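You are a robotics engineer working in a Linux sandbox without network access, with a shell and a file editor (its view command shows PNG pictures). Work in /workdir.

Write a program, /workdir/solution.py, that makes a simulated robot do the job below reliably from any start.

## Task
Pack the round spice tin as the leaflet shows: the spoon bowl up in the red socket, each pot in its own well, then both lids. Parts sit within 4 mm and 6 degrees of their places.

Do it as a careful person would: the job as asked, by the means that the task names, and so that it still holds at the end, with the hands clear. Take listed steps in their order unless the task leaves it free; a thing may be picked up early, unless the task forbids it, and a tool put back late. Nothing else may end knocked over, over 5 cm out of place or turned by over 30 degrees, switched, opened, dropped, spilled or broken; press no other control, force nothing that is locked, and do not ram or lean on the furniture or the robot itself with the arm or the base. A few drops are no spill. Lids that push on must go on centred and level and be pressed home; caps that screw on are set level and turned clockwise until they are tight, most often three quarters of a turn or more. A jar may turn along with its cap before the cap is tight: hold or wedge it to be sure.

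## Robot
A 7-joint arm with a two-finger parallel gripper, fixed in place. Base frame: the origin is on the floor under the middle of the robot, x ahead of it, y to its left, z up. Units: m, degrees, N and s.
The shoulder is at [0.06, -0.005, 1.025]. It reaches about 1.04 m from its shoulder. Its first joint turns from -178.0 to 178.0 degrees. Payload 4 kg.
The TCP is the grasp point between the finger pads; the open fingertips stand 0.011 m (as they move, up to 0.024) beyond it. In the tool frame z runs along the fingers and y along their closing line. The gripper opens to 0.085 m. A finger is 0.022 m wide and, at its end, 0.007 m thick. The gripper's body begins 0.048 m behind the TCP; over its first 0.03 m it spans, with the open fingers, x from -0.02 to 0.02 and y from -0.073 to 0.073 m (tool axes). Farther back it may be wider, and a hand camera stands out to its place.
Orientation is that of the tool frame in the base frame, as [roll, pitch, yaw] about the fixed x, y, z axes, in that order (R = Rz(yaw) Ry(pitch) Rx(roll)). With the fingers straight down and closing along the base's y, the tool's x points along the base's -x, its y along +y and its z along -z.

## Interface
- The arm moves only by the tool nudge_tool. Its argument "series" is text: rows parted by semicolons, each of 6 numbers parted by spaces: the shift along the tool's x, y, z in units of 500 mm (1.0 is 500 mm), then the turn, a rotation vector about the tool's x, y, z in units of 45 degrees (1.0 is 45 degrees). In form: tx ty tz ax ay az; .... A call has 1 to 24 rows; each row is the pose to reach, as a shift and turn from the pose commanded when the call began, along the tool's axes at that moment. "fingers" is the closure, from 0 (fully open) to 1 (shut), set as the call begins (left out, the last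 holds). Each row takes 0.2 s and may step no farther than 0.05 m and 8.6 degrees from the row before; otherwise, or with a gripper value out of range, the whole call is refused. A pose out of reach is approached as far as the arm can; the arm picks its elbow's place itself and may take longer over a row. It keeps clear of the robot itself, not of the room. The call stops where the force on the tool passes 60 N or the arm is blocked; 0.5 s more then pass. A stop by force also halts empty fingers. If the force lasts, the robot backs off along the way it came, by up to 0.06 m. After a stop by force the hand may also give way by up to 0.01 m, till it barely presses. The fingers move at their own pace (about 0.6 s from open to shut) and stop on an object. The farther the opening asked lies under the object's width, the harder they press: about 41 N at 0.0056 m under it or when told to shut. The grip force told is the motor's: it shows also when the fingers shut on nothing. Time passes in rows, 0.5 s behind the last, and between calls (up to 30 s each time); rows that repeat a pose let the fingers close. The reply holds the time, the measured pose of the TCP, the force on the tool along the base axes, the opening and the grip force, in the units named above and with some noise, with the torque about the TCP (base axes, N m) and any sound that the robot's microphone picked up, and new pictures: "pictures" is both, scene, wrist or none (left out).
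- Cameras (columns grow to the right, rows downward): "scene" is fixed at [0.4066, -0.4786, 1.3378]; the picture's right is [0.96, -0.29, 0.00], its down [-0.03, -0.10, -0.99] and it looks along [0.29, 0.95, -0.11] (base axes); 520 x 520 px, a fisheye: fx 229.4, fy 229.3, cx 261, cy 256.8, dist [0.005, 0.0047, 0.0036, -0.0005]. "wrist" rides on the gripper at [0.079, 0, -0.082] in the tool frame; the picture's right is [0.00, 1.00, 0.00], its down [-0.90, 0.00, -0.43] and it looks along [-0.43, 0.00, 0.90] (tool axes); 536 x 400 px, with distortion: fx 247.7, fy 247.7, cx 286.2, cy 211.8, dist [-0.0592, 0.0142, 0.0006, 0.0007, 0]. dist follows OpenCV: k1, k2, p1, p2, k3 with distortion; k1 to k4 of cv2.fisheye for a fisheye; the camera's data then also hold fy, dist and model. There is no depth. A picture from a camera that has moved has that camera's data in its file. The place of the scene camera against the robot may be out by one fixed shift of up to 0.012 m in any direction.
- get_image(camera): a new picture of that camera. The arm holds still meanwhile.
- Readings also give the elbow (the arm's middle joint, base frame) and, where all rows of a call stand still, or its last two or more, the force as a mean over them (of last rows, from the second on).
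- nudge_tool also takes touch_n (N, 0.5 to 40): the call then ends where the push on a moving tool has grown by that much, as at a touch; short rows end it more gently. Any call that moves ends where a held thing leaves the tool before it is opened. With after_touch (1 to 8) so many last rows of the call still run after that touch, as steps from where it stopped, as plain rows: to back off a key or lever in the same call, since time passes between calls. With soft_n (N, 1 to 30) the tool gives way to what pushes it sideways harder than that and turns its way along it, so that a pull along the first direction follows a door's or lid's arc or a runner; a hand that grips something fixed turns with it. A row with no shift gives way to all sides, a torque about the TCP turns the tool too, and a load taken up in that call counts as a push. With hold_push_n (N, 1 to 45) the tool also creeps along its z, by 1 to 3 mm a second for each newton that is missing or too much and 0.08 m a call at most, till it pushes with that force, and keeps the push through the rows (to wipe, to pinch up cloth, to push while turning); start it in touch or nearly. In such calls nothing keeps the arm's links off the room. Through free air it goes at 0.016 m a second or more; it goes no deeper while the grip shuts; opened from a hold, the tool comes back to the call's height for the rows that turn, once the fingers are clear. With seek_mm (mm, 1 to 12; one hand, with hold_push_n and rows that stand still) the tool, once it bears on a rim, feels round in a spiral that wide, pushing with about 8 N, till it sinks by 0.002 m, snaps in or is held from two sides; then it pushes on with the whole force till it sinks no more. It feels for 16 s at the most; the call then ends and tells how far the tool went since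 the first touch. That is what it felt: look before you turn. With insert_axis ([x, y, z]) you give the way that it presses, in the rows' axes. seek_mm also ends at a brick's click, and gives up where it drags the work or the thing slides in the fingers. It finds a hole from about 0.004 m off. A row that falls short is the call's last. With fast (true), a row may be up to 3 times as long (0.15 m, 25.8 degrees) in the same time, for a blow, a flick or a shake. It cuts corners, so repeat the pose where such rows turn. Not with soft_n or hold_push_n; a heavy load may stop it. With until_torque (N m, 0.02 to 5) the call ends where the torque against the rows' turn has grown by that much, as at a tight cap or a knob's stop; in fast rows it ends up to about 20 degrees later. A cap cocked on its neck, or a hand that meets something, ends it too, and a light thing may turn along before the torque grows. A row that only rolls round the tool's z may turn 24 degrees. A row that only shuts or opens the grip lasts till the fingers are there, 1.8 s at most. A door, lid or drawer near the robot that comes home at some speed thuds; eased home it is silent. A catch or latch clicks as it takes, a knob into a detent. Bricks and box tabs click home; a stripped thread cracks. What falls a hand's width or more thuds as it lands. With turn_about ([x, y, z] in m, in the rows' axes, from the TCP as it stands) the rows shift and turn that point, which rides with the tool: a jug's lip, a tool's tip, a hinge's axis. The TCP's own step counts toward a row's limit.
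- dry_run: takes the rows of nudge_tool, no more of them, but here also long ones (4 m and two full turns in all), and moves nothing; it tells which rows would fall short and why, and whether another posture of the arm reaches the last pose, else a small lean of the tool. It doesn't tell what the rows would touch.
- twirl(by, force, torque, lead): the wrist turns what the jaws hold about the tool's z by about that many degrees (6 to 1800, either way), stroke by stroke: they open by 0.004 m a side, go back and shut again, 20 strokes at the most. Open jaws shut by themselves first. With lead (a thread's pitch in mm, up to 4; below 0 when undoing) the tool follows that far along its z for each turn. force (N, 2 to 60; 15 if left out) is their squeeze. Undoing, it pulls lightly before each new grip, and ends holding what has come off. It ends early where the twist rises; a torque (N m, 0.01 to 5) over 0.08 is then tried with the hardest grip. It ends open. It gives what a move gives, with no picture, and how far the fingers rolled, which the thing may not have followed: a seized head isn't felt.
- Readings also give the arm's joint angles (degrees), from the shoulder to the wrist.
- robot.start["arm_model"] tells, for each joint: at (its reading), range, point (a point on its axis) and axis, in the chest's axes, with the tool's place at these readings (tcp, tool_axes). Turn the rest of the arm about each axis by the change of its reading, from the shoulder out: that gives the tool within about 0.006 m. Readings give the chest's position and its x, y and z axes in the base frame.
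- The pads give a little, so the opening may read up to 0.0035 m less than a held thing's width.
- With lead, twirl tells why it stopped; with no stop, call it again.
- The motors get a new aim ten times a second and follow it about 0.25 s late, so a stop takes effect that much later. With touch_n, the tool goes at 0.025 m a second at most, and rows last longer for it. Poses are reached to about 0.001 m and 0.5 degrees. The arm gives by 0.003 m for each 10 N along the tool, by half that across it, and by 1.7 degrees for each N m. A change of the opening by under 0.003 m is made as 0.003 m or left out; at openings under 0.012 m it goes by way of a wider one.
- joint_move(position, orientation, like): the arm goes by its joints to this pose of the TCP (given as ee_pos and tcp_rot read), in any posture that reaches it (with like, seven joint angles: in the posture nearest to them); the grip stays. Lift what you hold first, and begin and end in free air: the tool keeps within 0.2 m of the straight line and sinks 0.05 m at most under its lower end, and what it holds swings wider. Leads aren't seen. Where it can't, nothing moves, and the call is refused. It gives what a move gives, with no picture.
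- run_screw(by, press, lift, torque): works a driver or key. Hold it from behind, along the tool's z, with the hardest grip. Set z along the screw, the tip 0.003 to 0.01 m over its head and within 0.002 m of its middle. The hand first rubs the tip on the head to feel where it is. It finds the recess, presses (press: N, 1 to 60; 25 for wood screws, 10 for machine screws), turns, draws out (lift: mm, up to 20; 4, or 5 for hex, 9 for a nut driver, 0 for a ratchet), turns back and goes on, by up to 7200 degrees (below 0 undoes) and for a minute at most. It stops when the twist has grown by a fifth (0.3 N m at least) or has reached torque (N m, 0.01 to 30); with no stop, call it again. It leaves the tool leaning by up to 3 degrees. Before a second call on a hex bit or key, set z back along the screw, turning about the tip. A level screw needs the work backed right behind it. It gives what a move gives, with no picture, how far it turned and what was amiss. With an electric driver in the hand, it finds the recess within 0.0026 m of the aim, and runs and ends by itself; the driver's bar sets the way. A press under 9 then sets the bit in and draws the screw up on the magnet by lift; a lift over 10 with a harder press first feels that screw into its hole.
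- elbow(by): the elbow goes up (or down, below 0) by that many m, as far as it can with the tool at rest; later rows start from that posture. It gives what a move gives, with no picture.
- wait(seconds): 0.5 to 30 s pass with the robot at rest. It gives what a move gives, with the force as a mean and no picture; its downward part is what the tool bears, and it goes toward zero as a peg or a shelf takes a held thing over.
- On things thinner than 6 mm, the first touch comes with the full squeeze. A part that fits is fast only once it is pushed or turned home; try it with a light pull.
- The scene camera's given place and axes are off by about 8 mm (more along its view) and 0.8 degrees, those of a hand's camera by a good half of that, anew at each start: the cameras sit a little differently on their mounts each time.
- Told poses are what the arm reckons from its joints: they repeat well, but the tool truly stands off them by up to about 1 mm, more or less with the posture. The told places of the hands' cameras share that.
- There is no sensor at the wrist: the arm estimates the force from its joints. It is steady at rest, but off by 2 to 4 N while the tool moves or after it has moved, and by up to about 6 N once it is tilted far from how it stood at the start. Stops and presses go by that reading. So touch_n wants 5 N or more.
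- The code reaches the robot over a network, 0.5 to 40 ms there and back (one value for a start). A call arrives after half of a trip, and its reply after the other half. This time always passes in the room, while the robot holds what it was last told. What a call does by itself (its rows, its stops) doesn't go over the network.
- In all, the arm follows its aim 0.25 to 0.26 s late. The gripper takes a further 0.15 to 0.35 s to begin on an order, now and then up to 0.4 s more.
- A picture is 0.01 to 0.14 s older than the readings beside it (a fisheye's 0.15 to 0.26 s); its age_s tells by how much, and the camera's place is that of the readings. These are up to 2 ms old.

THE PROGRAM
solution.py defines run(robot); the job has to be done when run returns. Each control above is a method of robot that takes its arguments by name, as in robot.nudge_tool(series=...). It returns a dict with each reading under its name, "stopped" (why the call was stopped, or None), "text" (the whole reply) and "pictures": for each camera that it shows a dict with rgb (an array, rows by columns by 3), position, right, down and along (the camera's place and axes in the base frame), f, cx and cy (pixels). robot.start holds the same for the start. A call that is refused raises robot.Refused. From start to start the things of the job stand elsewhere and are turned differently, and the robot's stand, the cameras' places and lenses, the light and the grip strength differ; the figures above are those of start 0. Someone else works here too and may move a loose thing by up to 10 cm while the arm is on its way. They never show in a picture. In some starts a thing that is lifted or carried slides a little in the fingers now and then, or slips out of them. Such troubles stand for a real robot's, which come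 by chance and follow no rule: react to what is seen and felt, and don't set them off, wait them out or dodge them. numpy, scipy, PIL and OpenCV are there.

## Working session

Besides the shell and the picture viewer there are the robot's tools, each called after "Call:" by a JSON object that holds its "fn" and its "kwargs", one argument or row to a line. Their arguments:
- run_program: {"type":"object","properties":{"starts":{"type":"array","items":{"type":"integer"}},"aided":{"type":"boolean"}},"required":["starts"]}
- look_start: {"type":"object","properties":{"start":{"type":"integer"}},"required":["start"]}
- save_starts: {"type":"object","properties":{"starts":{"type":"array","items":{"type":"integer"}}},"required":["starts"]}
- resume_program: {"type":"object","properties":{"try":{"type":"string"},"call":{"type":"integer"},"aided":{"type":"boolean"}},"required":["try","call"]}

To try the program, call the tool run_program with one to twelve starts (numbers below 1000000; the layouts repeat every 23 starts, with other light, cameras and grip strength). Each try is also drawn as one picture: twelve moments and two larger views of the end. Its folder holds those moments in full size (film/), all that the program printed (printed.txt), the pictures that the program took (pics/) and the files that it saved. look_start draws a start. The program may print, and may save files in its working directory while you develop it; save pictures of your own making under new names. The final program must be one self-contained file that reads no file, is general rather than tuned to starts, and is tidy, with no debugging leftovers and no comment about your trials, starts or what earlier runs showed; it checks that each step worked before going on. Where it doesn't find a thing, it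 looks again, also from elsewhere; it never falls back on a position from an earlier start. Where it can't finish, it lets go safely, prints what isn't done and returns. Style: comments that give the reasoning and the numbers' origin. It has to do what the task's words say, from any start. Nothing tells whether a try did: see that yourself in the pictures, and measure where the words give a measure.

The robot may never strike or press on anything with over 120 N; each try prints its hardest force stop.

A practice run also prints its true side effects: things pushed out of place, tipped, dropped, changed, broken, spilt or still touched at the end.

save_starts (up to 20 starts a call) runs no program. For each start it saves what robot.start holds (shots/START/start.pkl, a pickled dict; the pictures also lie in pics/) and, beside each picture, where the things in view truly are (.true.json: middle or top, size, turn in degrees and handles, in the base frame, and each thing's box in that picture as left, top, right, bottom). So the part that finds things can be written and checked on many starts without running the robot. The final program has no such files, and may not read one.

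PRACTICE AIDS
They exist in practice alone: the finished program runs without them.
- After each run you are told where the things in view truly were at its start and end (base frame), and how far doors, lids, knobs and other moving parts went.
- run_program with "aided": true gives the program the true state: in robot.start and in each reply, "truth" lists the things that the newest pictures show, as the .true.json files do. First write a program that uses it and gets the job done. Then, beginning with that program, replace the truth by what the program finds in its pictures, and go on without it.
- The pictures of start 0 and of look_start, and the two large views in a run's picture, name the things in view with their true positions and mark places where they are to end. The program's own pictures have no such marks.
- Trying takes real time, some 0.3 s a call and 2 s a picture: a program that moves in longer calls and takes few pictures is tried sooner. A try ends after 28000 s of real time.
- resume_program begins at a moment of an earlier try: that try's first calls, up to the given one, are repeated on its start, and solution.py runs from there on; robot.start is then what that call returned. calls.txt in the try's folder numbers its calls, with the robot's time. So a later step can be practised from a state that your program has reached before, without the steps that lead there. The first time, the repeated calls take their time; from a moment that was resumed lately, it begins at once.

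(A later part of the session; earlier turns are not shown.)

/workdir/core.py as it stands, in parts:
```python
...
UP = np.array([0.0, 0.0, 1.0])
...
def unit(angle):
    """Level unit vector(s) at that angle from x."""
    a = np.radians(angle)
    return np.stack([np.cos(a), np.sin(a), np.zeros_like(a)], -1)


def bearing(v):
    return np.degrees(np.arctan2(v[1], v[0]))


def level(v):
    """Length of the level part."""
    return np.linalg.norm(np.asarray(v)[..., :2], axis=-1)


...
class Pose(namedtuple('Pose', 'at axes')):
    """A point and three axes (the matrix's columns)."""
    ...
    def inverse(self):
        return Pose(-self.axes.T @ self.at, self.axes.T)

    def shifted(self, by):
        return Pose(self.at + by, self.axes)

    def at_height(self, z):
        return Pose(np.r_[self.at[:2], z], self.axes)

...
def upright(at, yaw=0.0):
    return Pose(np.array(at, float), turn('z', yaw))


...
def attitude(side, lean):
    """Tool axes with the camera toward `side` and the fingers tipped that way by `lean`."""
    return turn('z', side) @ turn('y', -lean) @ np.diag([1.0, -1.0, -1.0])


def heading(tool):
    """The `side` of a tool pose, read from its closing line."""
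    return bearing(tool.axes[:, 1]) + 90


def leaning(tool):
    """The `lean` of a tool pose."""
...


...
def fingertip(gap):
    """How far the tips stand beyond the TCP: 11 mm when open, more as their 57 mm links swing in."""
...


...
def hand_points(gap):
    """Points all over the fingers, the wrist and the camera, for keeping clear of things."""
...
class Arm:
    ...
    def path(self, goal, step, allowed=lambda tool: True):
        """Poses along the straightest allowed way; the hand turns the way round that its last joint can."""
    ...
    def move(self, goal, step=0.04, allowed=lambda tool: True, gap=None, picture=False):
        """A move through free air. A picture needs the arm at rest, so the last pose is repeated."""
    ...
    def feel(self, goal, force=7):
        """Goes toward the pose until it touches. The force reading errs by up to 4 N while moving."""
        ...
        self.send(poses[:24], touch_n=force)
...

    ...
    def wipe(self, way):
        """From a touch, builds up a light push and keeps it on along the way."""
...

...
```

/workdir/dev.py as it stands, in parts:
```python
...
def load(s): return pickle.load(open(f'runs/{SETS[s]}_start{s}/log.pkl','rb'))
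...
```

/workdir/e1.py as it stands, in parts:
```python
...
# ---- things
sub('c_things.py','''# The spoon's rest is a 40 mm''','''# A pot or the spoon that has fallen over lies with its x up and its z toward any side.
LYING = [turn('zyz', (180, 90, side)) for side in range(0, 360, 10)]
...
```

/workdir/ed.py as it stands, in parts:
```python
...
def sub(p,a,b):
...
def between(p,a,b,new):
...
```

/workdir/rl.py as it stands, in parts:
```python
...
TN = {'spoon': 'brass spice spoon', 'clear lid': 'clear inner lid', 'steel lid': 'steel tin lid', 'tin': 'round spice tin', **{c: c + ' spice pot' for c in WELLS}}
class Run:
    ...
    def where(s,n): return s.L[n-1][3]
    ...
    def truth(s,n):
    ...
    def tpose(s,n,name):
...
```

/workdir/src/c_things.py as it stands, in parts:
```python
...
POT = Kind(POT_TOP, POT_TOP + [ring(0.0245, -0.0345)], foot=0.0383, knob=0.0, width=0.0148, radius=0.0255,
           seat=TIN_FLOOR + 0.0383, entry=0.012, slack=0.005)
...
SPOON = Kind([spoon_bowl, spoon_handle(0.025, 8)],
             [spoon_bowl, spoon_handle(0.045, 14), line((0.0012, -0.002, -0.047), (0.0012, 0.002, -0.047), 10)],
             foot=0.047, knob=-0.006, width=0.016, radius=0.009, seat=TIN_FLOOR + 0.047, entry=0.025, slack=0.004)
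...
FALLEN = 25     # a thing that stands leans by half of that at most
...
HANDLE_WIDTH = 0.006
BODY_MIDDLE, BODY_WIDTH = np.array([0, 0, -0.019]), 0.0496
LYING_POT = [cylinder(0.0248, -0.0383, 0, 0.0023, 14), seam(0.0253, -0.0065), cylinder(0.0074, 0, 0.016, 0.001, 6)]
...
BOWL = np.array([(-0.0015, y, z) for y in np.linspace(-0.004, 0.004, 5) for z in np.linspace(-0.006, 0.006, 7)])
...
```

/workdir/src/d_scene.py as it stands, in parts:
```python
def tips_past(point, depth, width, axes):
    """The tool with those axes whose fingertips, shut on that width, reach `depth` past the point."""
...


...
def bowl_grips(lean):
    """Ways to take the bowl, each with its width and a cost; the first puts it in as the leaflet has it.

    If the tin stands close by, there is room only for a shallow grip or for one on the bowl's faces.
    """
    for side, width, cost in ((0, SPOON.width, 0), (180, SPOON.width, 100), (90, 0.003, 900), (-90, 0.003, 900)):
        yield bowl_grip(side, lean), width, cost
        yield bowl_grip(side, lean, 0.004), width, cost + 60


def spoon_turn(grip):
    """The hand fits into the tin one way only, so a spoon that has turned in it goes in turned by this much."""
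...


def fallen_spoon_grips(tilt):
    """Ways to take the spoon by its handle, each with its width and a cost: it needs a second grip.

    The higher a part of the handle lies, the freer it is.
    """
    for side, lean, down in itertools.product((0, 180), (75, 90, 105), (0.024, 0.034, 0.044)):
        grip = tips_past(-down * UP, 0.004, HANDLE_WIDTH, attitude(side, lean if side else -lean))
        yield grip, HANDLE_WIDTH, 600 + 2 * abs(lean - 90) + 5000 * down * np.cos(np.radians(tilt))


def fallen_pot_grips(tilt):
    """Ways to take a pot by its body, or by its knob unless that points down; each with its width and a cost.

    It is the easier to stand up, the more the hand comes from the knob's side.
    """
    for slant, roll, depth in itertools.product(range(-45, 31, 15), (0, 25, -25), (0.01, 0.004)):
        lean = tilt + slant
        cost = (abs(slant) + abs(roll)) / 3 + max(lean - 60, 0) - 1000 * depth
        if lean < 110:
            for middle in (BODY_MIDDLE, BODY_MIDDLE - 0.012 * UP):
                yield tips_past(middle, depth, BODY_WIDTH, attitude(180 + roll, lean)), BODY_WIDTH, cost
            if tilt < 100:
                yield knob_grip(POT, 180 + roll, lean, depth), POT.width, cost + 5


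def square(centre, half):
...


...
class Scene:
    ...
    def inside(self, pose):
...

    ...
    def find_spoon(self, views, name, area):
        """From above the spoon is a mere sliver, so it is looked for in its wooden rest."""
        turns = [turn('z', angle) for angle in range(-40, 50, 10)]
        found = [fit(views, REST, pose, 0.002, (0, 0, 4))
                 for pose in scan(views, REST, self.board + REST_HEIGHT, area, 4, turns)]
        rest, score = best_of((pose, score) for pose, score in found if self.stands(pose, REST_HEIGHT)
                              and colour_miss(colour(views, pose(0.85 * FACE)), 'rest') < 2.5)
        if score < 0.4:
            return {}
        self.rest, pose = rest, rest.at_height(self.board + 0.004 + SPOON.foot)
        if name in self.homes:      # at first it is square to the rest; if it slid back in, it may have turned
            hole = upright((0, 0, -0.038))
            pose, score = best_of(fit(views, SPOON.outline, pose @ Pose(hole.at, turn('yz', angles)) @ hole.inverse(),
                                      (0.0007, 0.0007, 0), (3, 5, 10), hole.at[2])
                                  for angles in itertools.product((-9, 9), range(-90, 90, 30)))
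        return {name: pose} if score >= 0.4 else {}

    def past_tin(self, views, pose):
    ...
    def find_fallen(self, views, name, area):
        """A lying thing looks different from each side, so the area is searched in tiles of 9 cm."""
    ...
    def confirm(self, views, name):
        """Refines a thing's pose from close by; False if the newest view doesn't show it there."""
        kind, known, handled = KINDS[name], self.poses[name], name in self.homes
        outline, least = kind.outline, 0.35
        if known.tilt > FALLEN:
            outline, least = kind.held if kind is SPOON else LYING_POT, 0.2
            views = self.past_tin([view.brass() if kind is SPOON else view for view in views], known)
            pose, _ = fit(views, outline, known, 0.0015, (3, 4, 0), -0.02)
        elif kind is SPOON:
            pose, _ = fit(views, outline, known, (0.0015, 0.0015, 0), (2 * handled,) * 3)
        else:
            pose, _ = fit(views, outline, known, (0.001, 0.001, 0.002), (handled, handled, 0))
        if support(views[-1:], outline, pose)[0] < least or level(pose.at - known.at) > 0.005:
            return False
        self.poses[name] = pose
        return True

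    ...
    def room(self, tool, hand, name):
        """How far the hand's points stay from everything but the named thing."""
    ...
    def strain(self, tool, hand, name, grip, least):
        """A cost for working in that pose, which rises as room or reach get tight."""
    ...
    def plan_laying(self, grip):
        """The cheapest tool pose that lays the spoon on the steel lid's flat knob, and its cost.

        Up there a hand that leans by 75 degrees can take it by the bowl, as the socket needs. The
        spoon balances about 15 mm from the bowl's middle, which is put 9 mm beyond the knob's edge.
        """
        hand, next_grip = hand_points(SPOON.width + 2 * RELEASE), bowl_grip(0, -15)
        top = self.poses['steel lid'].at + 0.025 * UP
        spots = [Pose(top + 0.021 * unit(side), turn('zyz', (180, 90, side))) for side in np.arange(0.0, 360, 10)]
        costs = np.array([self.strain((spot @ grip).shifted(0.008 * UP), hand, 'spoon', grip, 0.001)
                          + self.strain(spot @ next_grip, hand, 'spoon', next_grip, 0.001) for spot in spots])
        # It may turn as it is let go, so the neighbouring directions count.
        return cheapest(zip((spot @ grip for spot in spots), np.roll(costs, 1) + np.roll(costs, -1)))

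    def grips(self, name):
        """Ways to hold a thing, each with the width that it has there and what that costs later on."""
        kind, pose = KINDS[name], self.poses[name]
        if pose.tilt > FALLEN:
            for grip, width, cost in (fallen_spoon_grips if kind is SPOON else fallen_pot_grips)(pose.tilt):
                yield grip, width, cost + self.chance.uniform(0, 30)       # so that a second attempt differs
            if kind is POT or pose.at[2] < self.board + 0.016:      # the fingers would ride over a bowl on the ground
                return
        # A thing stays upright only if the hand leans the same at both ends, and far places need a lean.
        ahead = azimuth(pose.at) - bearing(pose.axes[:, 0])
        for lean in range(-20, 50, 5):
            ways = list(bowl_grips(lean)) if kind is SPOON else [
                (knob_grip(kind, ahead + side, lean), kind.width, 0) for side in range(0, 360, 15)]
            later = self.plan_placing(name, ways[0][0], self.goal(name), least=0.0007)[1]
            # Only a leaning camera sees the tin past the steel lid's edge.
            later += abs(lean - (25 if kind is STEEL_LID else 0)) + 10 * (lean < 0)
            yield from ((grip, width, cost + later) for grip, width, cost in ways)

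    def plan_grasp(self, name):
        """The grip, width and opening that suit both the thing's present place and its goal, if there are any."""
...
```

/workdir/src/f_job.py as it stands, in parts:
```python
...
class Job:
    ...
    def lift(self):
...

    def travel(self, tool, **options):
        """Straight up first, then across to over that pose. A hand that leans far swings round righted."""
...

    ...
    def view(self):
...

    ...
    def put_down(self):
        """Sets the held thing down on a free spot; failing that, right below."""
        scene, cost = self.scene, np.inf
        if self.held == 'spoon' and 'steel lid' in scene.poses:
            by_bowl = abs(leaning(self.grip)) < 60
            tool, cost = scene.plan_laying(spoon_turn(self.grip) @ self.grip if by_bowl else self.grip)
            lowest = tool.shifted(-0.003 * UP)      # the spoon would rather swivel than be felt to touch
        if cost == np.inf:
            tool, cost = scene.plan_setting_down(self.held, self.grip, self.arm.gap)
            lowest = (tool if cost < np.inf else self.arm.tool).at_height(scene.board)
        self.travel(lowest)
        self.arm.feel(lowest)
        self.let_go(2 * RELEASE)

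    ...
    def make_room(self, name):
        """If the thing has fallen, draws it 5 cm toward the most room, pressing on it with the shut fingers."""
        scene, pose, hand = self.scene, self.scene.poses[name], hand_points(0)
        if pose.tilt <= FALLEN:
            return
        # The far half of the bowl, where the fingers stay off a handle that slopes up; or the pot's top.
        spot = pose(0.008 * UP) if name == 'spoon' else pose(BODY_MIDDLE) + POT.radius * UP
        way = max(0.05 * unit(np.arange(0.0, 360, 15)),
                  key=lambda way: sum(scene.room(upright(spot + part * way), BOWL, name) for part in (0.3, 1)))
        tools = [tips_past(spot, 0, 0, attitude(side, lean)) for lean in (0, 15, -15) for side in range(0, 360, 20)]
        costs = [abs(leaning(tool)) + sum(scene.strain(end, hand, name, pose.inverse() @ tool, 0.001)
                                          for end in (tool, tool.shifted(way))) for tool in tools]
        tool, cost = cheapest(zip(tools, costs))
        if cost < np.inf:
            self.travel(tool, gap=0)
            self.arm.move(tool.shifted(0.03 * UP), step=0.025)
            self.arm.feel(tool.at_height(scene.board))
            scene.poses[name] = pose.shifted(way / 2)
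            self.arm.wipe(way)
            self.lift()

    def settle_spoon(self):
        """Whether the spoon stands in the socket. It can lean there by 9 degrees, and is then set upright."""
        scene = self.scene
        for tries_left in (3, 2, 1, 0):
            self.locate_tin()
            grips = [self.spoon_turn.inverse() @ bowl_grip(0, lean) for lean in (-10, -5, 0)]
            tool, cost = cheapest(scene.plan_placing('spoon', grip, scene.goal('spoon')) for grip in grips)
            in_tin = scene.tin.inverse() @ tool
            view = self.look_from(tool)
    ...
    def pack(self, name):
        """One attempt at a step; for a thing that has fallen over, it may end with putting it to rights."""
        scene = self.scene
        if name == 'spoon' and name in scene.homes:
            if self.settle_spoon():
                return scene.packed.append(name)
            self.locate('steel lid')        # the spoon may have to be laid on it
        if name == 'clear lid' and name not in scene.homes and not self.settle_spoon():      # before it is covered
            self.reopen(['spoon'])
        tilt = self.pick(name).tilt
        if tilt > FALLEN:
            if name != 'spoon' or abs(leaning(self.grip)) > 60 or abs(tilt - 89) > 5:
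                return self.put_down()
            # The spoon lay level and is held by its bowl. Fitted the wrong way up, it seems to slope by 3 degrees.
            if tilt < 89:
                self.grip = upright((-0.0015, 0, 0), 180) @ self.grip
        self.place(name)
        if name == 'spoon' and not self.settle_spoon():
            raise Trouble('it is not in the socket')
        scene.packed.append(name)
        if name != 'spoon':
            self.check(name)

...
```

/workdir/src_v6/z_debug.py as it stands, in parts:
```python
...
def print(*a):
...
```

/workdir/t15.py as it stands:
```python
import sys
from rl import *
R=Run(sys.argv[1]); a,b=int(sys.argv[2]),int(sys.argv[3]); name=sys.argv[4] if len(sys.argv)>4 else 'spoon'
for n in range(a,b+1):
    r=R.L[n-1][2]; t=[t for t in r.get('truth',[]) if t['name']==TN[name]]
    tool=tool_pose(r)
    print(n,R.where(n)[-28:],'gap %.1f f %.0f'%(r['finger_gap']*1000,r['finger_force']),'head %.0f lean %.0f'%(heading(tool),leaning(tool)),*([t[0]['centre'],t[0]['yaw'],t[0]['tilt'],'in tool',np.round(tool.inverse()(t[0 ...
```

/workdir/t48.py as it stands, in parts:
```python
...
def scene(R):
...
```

```bash
cd /workdir && cat > /tmp/e.py <<'EOF'
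from ed import *
C,D,F='c_things.py','d_scene.py','f_job.py'
between(C,'''    The higher a part of the handle lies''','def fallen_pot_grips','''    The higher a part of the handle lies, the freer it is. Beside a wall the hand has to slant or roll.
    """
    for side, slant, roll, down in itertools.product((0, 180), range(-45, 46, 15), (0, 20, -20), (0.024, 0.034, 0.044)):
        axes = attitude(side + roll, 90 + slant if side else -90 + slant)
        cost = 600 + 2 * abs(slant) + 4 * abs(roll) + 5000 * down * np.cos(np.radians(tilt))
        yield tips_past(-down * UP, 0.004, HANDLE_WIDTH, axes), HANDLE_WIDTH, cost


''')
sub(C,'(90, 0.003, 900), (-90, 0.003, 900)','(90, 0.003, 999), (-90, 0.003, 999)')
sub(D,'''        return {name: pose} if score >= 0.4 else {}
''','''        return {name: pose} if score > 0.25 else {}       # an empty rest scores up to 0.2
''')
sub(D,'''        outline, least = kind.outline, 0.35
        if known.tilt > FALLEN:
            outline, least = kind.held if kind is SPOON else LYING_POT, 0.2
''','''        outline, least = kind.outline, 0.2 if known.tilt > FALLEN or handled and kind is SPOON else 0.35
        if known.tilt > FALLEN:
            outline = kind.held if kind is SPOON else LYING_POT
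''')
sub(D,'''    def grips(self, name):''','''    def plan_dragging(self, name):
        """A tool pose that presses on a fallen thing with shut fingers, and a way of 5 cm toward more room."""
        pose, hand = self.poses[name], hand_points(0)
        body = np.outer((0.008, -0.018, -0.042) if name == 'spoon' else (-0.019,), UP)
        ways = sorted(0.05 * unit(np.arange(0.0, 360, 15)),
                      key=lambda way: -sum(self.room(pose.shifted(part * way + 0.02 * UP), body * 1.0, name, False)
                                           for part in (0.3, 1)))
        return None, None

    def grips(self, name):''') if 0 else None
EOF
PYTHONPATH=. python /tmp/e.py; ./mk.sh x_spoon.py; cat > t51.py <<'EOF'
from rl import *
import t48,pickle,os
CASES=[('032_start50',49),('032_start51',154),('032_start51',218),('032_start53',101),('032_start54',56),('032_start54',70),('032_start54',84),('032_start54',173),('032_start54',186),('032_start55',188),('029_start44',31),('030_start17',192)]
def case(nm,n):
    R=Run(nm); sc,b=t48.scene(R); T=R.truth(n); sc.tin=R.tpose(n,'tin'); sc.rest=upright(np.array(T['spoon rest']['centre'])+0.011*UP,T['spoon rest']['yaw']+90); sc.homes={'spoon':sc.poses['spoon']}
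    sc.poses['steel lid']=R.tpose(n,'steel lid')
    f='/tmp/case_%s_%d.pkl'%(nm,n)
    if not os.path.exists(f):
        ns=[m for m in R.pics if m<=n and 'pick>locate' in R.where(m)][-3:]; r=sc.find_fallen([R.view(m) for m in ns],'spoon',square(np.array(T[TN['spoon']]['centre']),0.05))
        pickle.dump(tuple(r['spoon']) if r else None,open(f,'wb'))
    p=pickle.load(open(f,'rb'))
    if p is None: return None
    sc.poses['spoon']=Pose(*p); return sc
if __name__=='__main__':
  for nm,n in CASES:
    sc=case(nm,n)
    if not sc: print(nm,n,'not found'); continue
    p=sc.poses['spoon']; g,w,gap=sc.plan_grasp('spoon')
    print(nm,n,'bowl r %.0f z %.0f tip r %.0f z %.0f tilt %.0f'%(1000*level(p.at-sc.tin.at),1000*(p.at[2]-0.789),1000*level(p((0,0,-0.047))-sc.tin.at),1000*(p((0,0,-0.047))[2]-0.789),p.tilt),
          None if g is None else 'lean %.0f head %.0f gap %.0f down %.0f lay %.0f'%(leaning(g),heading(g),1000*gap,1000*g((0,0,fingertip(w)-0.004))[2],sc.plan_laying(g)[1]))
EOF
python t51.py
```

```text
1470 core.py
032_start50 49 bowl r 81 z 8 tip r 72 z 27 tilt 114 None
032_start51 154 bowl r 131 z 4 tip r 113 z 1 tilt 86 lean -60 head -20 gap 18 down -24 lay inf
032_start51 218 bowl r 83 z -4 tip r 61 z 29 tilt 135 None
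032_start53 101 bowl r 135 z 5 tip r 102 z 4 tilt 89 None
032_start54 56 bowl r 142 z 7 tip r 163 z 28 tilt 117 lean -120 head 0 gap 28 down -44 lay 50
032_start54 70 bowl r 145 z 6 tip r 173 z 27 tilt 115 lean -90 head -20 gap 28 down -44 lay 17
032_start54 84 bowl r 150 z 1 tip r 187 z 2 tilt 91 None
032_start54 173 bowl r 380 z 20 tip r 366 z 18 tilt 88 None
032_start54 186 not found
032_start55 188 bowl r 144 z 7 tip r 156 z 30 tilt 119 lean -120 head 0 gap 28 down -44 lay 17
029_start44 31 bowl r 82 z 14 tip r 36 z 22 tilt 100 lean 90 head 180 gap 28 down -44 lay 24
030_start17 192 bowl r 143 z 6 tip r 136 z 28 tilt 118 None
```

```bash
cd /workdir && cat > /tmp/e.py <<'EOF'
from ed import *
C,D,F='c_things.py','d_scene.py','f_job.py'
between(C,'def fallen_spoon_grips','def fallen_pot_grips','''def fallen_spoon_grips(tilt, height):
    """Ways to take the spoon by its handle, each with its width and a cost: it needs a second grip.

    The higher a part of the handle lies, the freer it is; there the hand may also roll away from a wall.
    """
    for side, slant, down in itertools.product((0, 180), range(-45, 46, 15), (0.024, 0.034, 0.044)):
        high = height - down * np.cos(np.radians(tilt))
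        for roll in (0, 20, -20, 40, -40) if high > 0.014 else (0,):
            grip = tips_past(-down * UP, 0.004, HANDLE_WIDTH, attitude(side + roll, slant + side - 90))
            yield grip, HANDLE_WIDTH, 700 + 2 * abs(slant) + 3 * abs(roll) - 5000 * high


''')
sub(D,'''            for grip, width, cost in (fallen_spoon_grips if kind is SPOON else fallen_pot_grips)(pose.tilt):
''','''            height = pose.at[2] - self.board
            for grip, width, cost in fallen_pot_grips(pose.tilt) if kind is POT else fallen_spoon_grips(pose.tilt, height):
''')
sub(D,'''pose.at[2] < self.board + 0.016:      #''','''height < 0.016:       #''')
sub(D,'''    def grips(self, name):''','''    def plan_dragging(self, name):
        """A tool pose that presses on a fallen thing with shut fingers, and a way toward more room; if there are any."""
        pose, hand = self.poses[name], hand_points(0)
        # The spoon's bowl, neck or tip, whichever lies low; or the pot's top.
        spots = pose(np.outer((0.006, -0.02, -0.042), UP)) if name == 'spoon' else [pose(BODY_MIDDLE) + POT.radius * UP]
        tools = [tips_past(spot, 0, 0, attitude(side, lean)) for spot in spots
                 for side, lean in itertools.product(range(0, 360, 20), (0, 15, -15, 30, -30))]

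        def cost(tool):
            return self.strain(tool, hand, name, pose.inverse() @ tool, 0.001) + abs(leaning(tool)) + 4000 * tool.at[2]

        def room(way):
            return sum(self.room(upright(spot + part * way), BOWL, name) for spot in spots for part in (0.3, 1))

        tools = sorted((tool for tool in tools if cost(tool) < np.inf), key=cost)
        ways = sorted((0.02 if self.inside(pose) else 0.04) * unit(np.arange(0.0, 360, 15)), key=room, reverse=True)
        return next(((tool, way) for way in ways[:6] for tool in tools if cost(tool.shifted(way)) < np.inf), (None, None))

    def grips(self, name):''')
between(F,'''        """If the thing has fallen, draws it''','''    def settle_spoon''','''        """Drags the thing to where the hand has more room, if it has fallen."""
        scene, pose = self.scene, self.scene.poses[name]
        tool, way = scene.plan_dragging(name) if pose.tilt > FALLEN else (None, None)
        if tool:
            self.travel(tool, gap=0)
            self.arm.move(tool.shifted(0.03 * UP), step=0.025)
            self.arm.feel(tool.at_height(scene.board))
            scene.poses[name] = pose.shifted(way / 2)
            self.arm.wipe(way)
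            self.lift()

''')
sub(F,'''            by_bowl = abs(leaning(self.grip)) < 60
            tool, cost = scene.plan_laying(spoon_turn(self.grip) @ self.grip if by_bowl else self.grip)
''','''            tool, cost = scene.plan_laying(self.grip)
''')
sub(D,'''        top = self.poses['steel lid'].at + 0.025 * UP
''','''        # However it has rolled in the fingers, it settles flat; so the hand just comes from above.
        grip = upright((0, 0, 0), 180 * (leaning(grip) > 0) - heading(grip)) @ grip
        top = self.poses['steel lid'].at + 0.025 * UP
''')
EOF
PYTHONPATH=. python /tmp/e.py; ./mk.sh x_spoon.py; cat >> t51.py <<'EOF'
    t,way=sc.plan_dragging('spoon')
    print('      drag',None if t is None else 'at %.0f lean %.0f way %.0f (out %.0f)'%(1000*p.inverse()(t((0,0,fingertip(0))))[2],leaning(t),bearing(way),bearing(p.at-sc.tin.at)))
EOF
time python t51.py
```

```text
1482 core.py
032_start50 49 bowl r 81 z 8 tip r 72 z 27 tilt 114 lean -90 head 40 gap 18 down -44 lay 34
      drag at -20 lean -15 way 60 (out -126)
032_start51 154 bowl r 131 z 4 tip r 113 z 1 tilt 86 None
      drag at 6 lean 0 way -90 (out -101)
032_start51 218 bowl r 83 z -4 tip r 61 z 29 tilt 135 lean -120 head 40 gap 18 down -44 lay 34
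      drag at -42 lean 0 way -30 (out -174)
032_start53 101 bowl r 135 z 5 tip r 102 z 4 tilt 89 None
      drag at -20 lean 0 way -150 (out -67)
032_start54 56 bowl r 142 z 7 tip r 163 z 28 tilt 117 lean -120 head 0 gap 28 down -44 lay 50
      drag at 6 lean 0 way -150 (out -91)
032_start54 70 bowl r 145 z 6 tip r 173 z 27 tilt 115 lean 90 head 160 gap 28 down -44 lay 24
      drag at 6 lean 0 way -150 (out -91)
032_start54 84 bowl r 150 z 1 tip r 187 z 2 tilt 91 None
      drag at 6 lean 0 way -150 (out -90)
032_start54 173 bowl r 380 z 20 tip r 366 z 18 tilt 88 None
      drag at -20 lean 0 way 0 (out -91)
032_start54 186 not found
032_start55 188 bowl r 144 z 7 tip r 156 z 30 tilt 119 lean -120 head 0 gap 28 down -44 lay 17
      drag at 6 lean -15 way -90 (out -88)
029_start44 31 bowl r 82 z 14 tip r 36 z 22 tilt 100 lean -90 head 0 gap 28 down -44 lay 3
      drag at -20 lean -15 way 60 (out -119)
030_start17 192 bowl r 143 z 6 tip r 136 z 28 tilt 118 None
      drag at 6 lean 0 way -165 (out -89)
real	0m10.335s
user	0m10.340s
sys	0m0.167s
```

```bash
cd /workdir && sed -n '/^144 /,/^156 /p' runs/032_start54/full.txt | cut -c1-150; python t15.py 032_start54 146 155 spoon 2>&1 | tail -12;  sed -n '/^53 /,/^82 /p' runs/032_start51/full.txt | cut -c1-150 | grep -v "locate\|follow_tin\|orient"; sed -n '/^108 /,/^128 /p' runs/032_start51/full.txt | cut -c1-150 | grep -v "locate\|follow_tin\|orient"
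```

```text
144 _until>pick>locate>move t466.3 [0.5792, 0.1163, 0.946] gap85.2 F[-0.9, -0.7, 0.8]   PIC
   find_fallen spoon [0.4 1.5 0.7] tilt 35/37
   find spoon True [0.4 1.5 0.7] tilt 35/37
   plan_grasp spoon lean 75 twist -122 gap 0.028
145 _until>pick>move t486.2 [0.5995, 0.115, 0.9426] gap27.6 F[-0.5, 0.3, 0.5]   
146 _until>pick>move t489.1 [0.599, 0.1128, 0.9395] gap27.6 F[-1.6, -1.6, -0.8]   
147 _until>pick>move t490.7 [0.6097, 0.1157, 0.8739] gap27.6 F[-1.0, -1.8, 0.2]   PIC
      fit confirm 0.47 [-0.5 -0.4 -0.3] [ 0.7 -0.9  0. ]
   confirm spoon True [0.6 1.4 0.4] tilt 36/37
148 _until>pick>move t491.8 [0.6088, 0.114, 0.8651] gap27.6 F[-1.6, -1.5, -0.6]   
149 _until>pick>feel t494.9 [0.6092, 0.1142, 0.8297] gap28.0 F[-2.0, -1.6, 1.4]   
150 _until>pick>grip>fingers t496.8 [0.6091, 0.1147, 0.8284] gap3.6 F[-0.8, -0.5, -1.5]   
151 _until>pick>lift>move t498.8 [0.5992, 0.1128, 0.941] gap3.6 F[0.3, -2.6, 0.1]   
152 _until>put_down>move t501.9 [0.6427, -0.1762, 0.9632] gap3.6 F[0.0, -0.7, 0.0]   
153 _until>put_down>feel t507.5 [0.6432, -0.1767, 0.8513] gap3.6 F[-1.3, 0.2, 0.0] stopped in row 23: the force on the tool changed by as much as was 
154 _until>put_down>let_go>fingers t509.6 [0.6433, -0.1767, 0.8513] gap30.0 F[-1.4, 0.4, -0.2]   
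155 _until>put_down>let_go>lift>move t511.1 [0.6433, -0.1761, 0.9231] gap30.0 F[-0.9, 0.7, -0.4]   
PRINT laid [0.629, -0.202, 0.806] 91
156 _until>settle_spoon>locate_tin>look_down>move t516.1 [0.5705, 0.1295, 0.9452] gap85.2 F[-0.6, 0.3, 0.7]   
146 _until>pick>move gap 27.6 f 0 head 251 lean 40 [0.603, 0.098, 0.817] -159.0 37 in tool [-68.2 -10.3 102.4]
147 _until>pick>move gap 27.6 f 0 head 250 lean 40 [0.603, 0.098, 0.817] -159.0 37 in tool [-21.6  -0.4  55.9]
148 _until>pick>move gap 27.6 f 0 head 251 lean 38 [0.603, 0.098, 0.817] -159.0 37 in tool [-16.6  -0.9  48.3]
149 _until>pick>feel gap 28.0 f 1 head 251 lean 39 [0.603, 0.098, 0.817] -163.0 37 in tool [ 5.6  0.3 20.7]
150 _until>pick>grip>fingers gap 3.6 f 30 head 251 lean 39 [0.605, 0.101, 0.818] -112.0 31 in tool [ 4.7 -0.8 17. ]
151 _until>pick>lift>move gap 3.6 f 30 head 251 lean 39 [0.595, 0.099, 0.931] -111.0 31 in tool [ 5.1 -0.8 16.8]
152 _until>put_down>move gap 3.6 f 29 head 190 lean -15 [0.642, -0.178, 0.946] 179.0 85 in tool [ 5.4 -1.6 16.4]
153 _until>put_down>feel gap 3.6 f 30 head 190 lean -15 [0.643, -0.178, 0.834] -180.0 85 in tool [ 5.  -1.2 16.6]
154 ntil>put_down>let_go>fingers gap 30.0 f 0 head 190 lean -15 [0.629, -0.202, 0.806] 110.0 91 in tool [ 29.8 -22.4  38.9]
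155 il>put_down>let_go>lift>move gap 30.0 f 0 head 190 lean -15 [0.629, -0.202, 0.806] 110.0 91 in tool [ 48.8 -22.8 108.1]
53 _until>pick>feel t173.0 [0.6388, 0.1072, 0.8297] gap28.1 F[0.3, 0.7, 4.4]   
54 _until>pick>grip>fingers t174.9 [0.6388, 0.1076, 0.8294] gap3.6 F[-1.2, -0.4, 2.5]   
55 _until>pick>lift>move t177.3 [0.6386, 0.1074, 0.9687] gap3.6 F[0.5, -0.4, -0.8]   
56 _until>put_down>move t182.3 [0.6234, -0.0844, 0.9659] gap3.6 F[-0.5, -0.6, -0.9]   
57 _until>put_down>move t186.2 [0.6127, -0.2222, 0.9641] gap3.6 F[0.4, 0.0, 0.1]   
58 _until>put_down>feel t191.8 [0.6119, -0.2225, 0.8495] gap3.6 F[0.7, -1.2, 0.6] stopped in row 23: the force on the tool changed by as much as was a
59 _until>put_down>let_go>fingers t193.8 [0.6119, -0.2225, 0.8495] gap30.0 F[0.9, -1.2, -0.1]   
60 _until>put_down>let_go>lift>move t195.3 [0.6117, -0.2232, 0.9205] gap30.0 F[-0.2, -0.2, -0.2]   
PRINT laid [0.595, -0.226, 0.828] 94
63 _until>settle_spoon>move t203.4 [0.5472, 0.1249, 0.9227] gap85.3 F[0.2, 0.1, -0.5]   PIC
   settle_spoon False x -54.8 y 350.7 tilt 94 yaw 100
   find steel lid True [0.4 0.5 0.4] tilt 0/0
   find_fallen spoon [ 0.7  0.8 -0.3] tilt 94/94
   find spoon True [ 0.7  0.8 -0.3] tilt 94/94
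   plan_grasp spoon lean -10 twist 35 gap 0.038
69 _until>pick>move t237.0 [0.5641, -0.2311, 0.951] gap85.3 F[-0.9, 0.4, 1.6]   
70 _until>pick>move t240.3 [0.5637, -0.2314, 0.9533] gap38.0 F[-0.1, -0.8, 0.6]   
71 _until>pick>move t241.9 [0.5632, -0.2305, 0.8792] gap38.0 F[0.2, -1.9, 1.9]   PIC
      fit confirm 0.43 [-0.4 -0.4  0.2] [ 0.6 -0.9 -0. ]
   confirm spoon True [ 0.6  0.6 -0.4] tilt 95/94
72 _until>pick>move t242.9 [0.5637, -0.2313, 0.8706] gap38.0 F[-0.1, -1.7, 1.1]   
73 _until>pick>feel t246.0 [0.5639, -0.2319, 0.8338] gap38.0 F[-1.5, -2.1, 0.8]   
74 _until>pick>grip>fingers t248.2 [0.5639, -0.2318, 0.8338] gap4.8 F[-1.4, -2.1, 0.7]   
75 _until>pick>lift>move t250.1 [0.5636, -0.232, 0.9525] gap4.8 F[0.3, -1.6, 0.8]   
76 _until>put_down>move t253.4 [0.5629, -0.2323, 0.9594] gap4.8 F[-0.5, -1.0, -0.2]   
77 _until>put_down>move t254.6 [0.5672, -0.2379, 0.9581] gap4.8 F[-1.0, -0.4, 0.1]   
78 _until>put_down>move t257.3 [0.567, -0.2369, 0.9526] gap4.8 F[-1.0, -1.9, 0.7]   
79 _until>put_down>feel t263.0 [0.5666, -0.2373, 0.8349] gap4.8 F[0.1, -2.4, 2.5] stopped in row 23: the force on the tool changed by as much as was a
80 _until>put_down>let_go>fingers t265.2 [0.5659, -0.2381, 0.835] gap30.0 F[-0.2, -0.8, 1.3]   
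81 _until>put_down>let_go>lift>move t266.9 [0.566, -0.2381, 0.9269] gap30.0 F[-0.7, -1.1, 0.0]   
PRINT laid [0.596, -0.228, 0.828] 94
   find_fallen spoon [ 0.3  1.  -0.9] tilt 94/94
   find spoon True [ 0.3  1.  -0.9] tilt 94/94
   plan_grasp spoon lean -10 twist 44 gap 0.038
111 _until>pick>move t375.8 [0.5662, -0.237, 0.9509] gap85.3 F[0.3, 0.1, 0.5]   
112 _until>pick>move t378.7 [0.5665, -0.2374, 0.9516] gap37.6 F[-0.5, -2.0, 1.2]   
113 _until>pick>move t380.2 [0.5669, -0.2362, 0.8785] gap37.6 F[-0.8, -1.7, 1.9]   PIC
      fit confirm 0.43 [0.6 0.5 0. ] [-0.7  0.6 -0. ]
   confirm spoon True [ 0.1  1.2 -0.6] tilt 94/94
114 _until>pick>move t381.3 [0.5662, -0.2366, 0.872] gap37.6 F[0.0, -2.0, 0.8]   
115 _until>pick>feel t384.4 [0.5663, -0.2364, 0.8341] gap37.6 F[-0.1, -1.3, 2.0]   
116 _until>pick>grip>fingers t386.5 [0.5663, -0.2364, 0.834] gap4.8 F[0.0, -1.5, 1.5]   
117 _until>pick>lift>move t388.4 [0.5664, -0.2347, 0.9513] gap4.8 F[-0.3, -1.2, 1.3]   
118 _until>place>line_up>move t391.4 [0.5666, -0.2353, 0.9599] gap4.8 F[0.1, -0.1, 0.5]   
119 _until>place>line_up>move t394.3 [0.5461, 0.1246, 0.9577] gap4.8 F[-0.3, -0.8, 0.5]   PIC
   follow_load spoon True [-2.3  1.3 -0. ] tilt 6/1
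120 _until>place>move t395.4 [0.5477, 0.1241, 0.9584] gap4.8 F[-0.2, 0.5, -0.4]   
121 _until>place>feel t400.5 [0.5478, 0.1235, 0.8861] gap4.8 F[-0.5, 0.0, 0.9]   
122 _until>place>move t401.6 [0.548, 0.1235, 0.8866] gap4.8 F[-0.4, 0.0, 1.0]   PIC
   follow_load spoon True [-1.4  1.2  0.3] tilt 3/5
123 _until>place>move t402.6 [0.5484, 0.123, 0.8833] gap4.8 F[0.2, 0.1, -0.5]   
124 _until>place>feel t405.1 [0.5481, 0.1235, 0.8557] gap5.2 F[-1.1, -0.7, 0.1]   
125 _until>place>let_go>fingers t407.0 [0.5482, 0.1235, 0.8558] gap22.8 F[-0.8, -0.2, 0.8]   
126 _until>place>let_go>lift>move t408.6 [0.5484, 0.1237, 0.9221] gap22.8 F[0.8, -0.9, 0.2]   
128 _until>settle_spoon>move t412.1 [0.5489, 0.1265, 0.9225] gap85.3 F[0.5, -0.6, 0.6]   PIC
```

```bash
cd /workdir && sed -i 's/abs(tilt - 89) > 5/abs(tilt - 90) > 8/' src/f_job.py && ./mk.sh x_spoon.py
```

```text
1482 core.py
```

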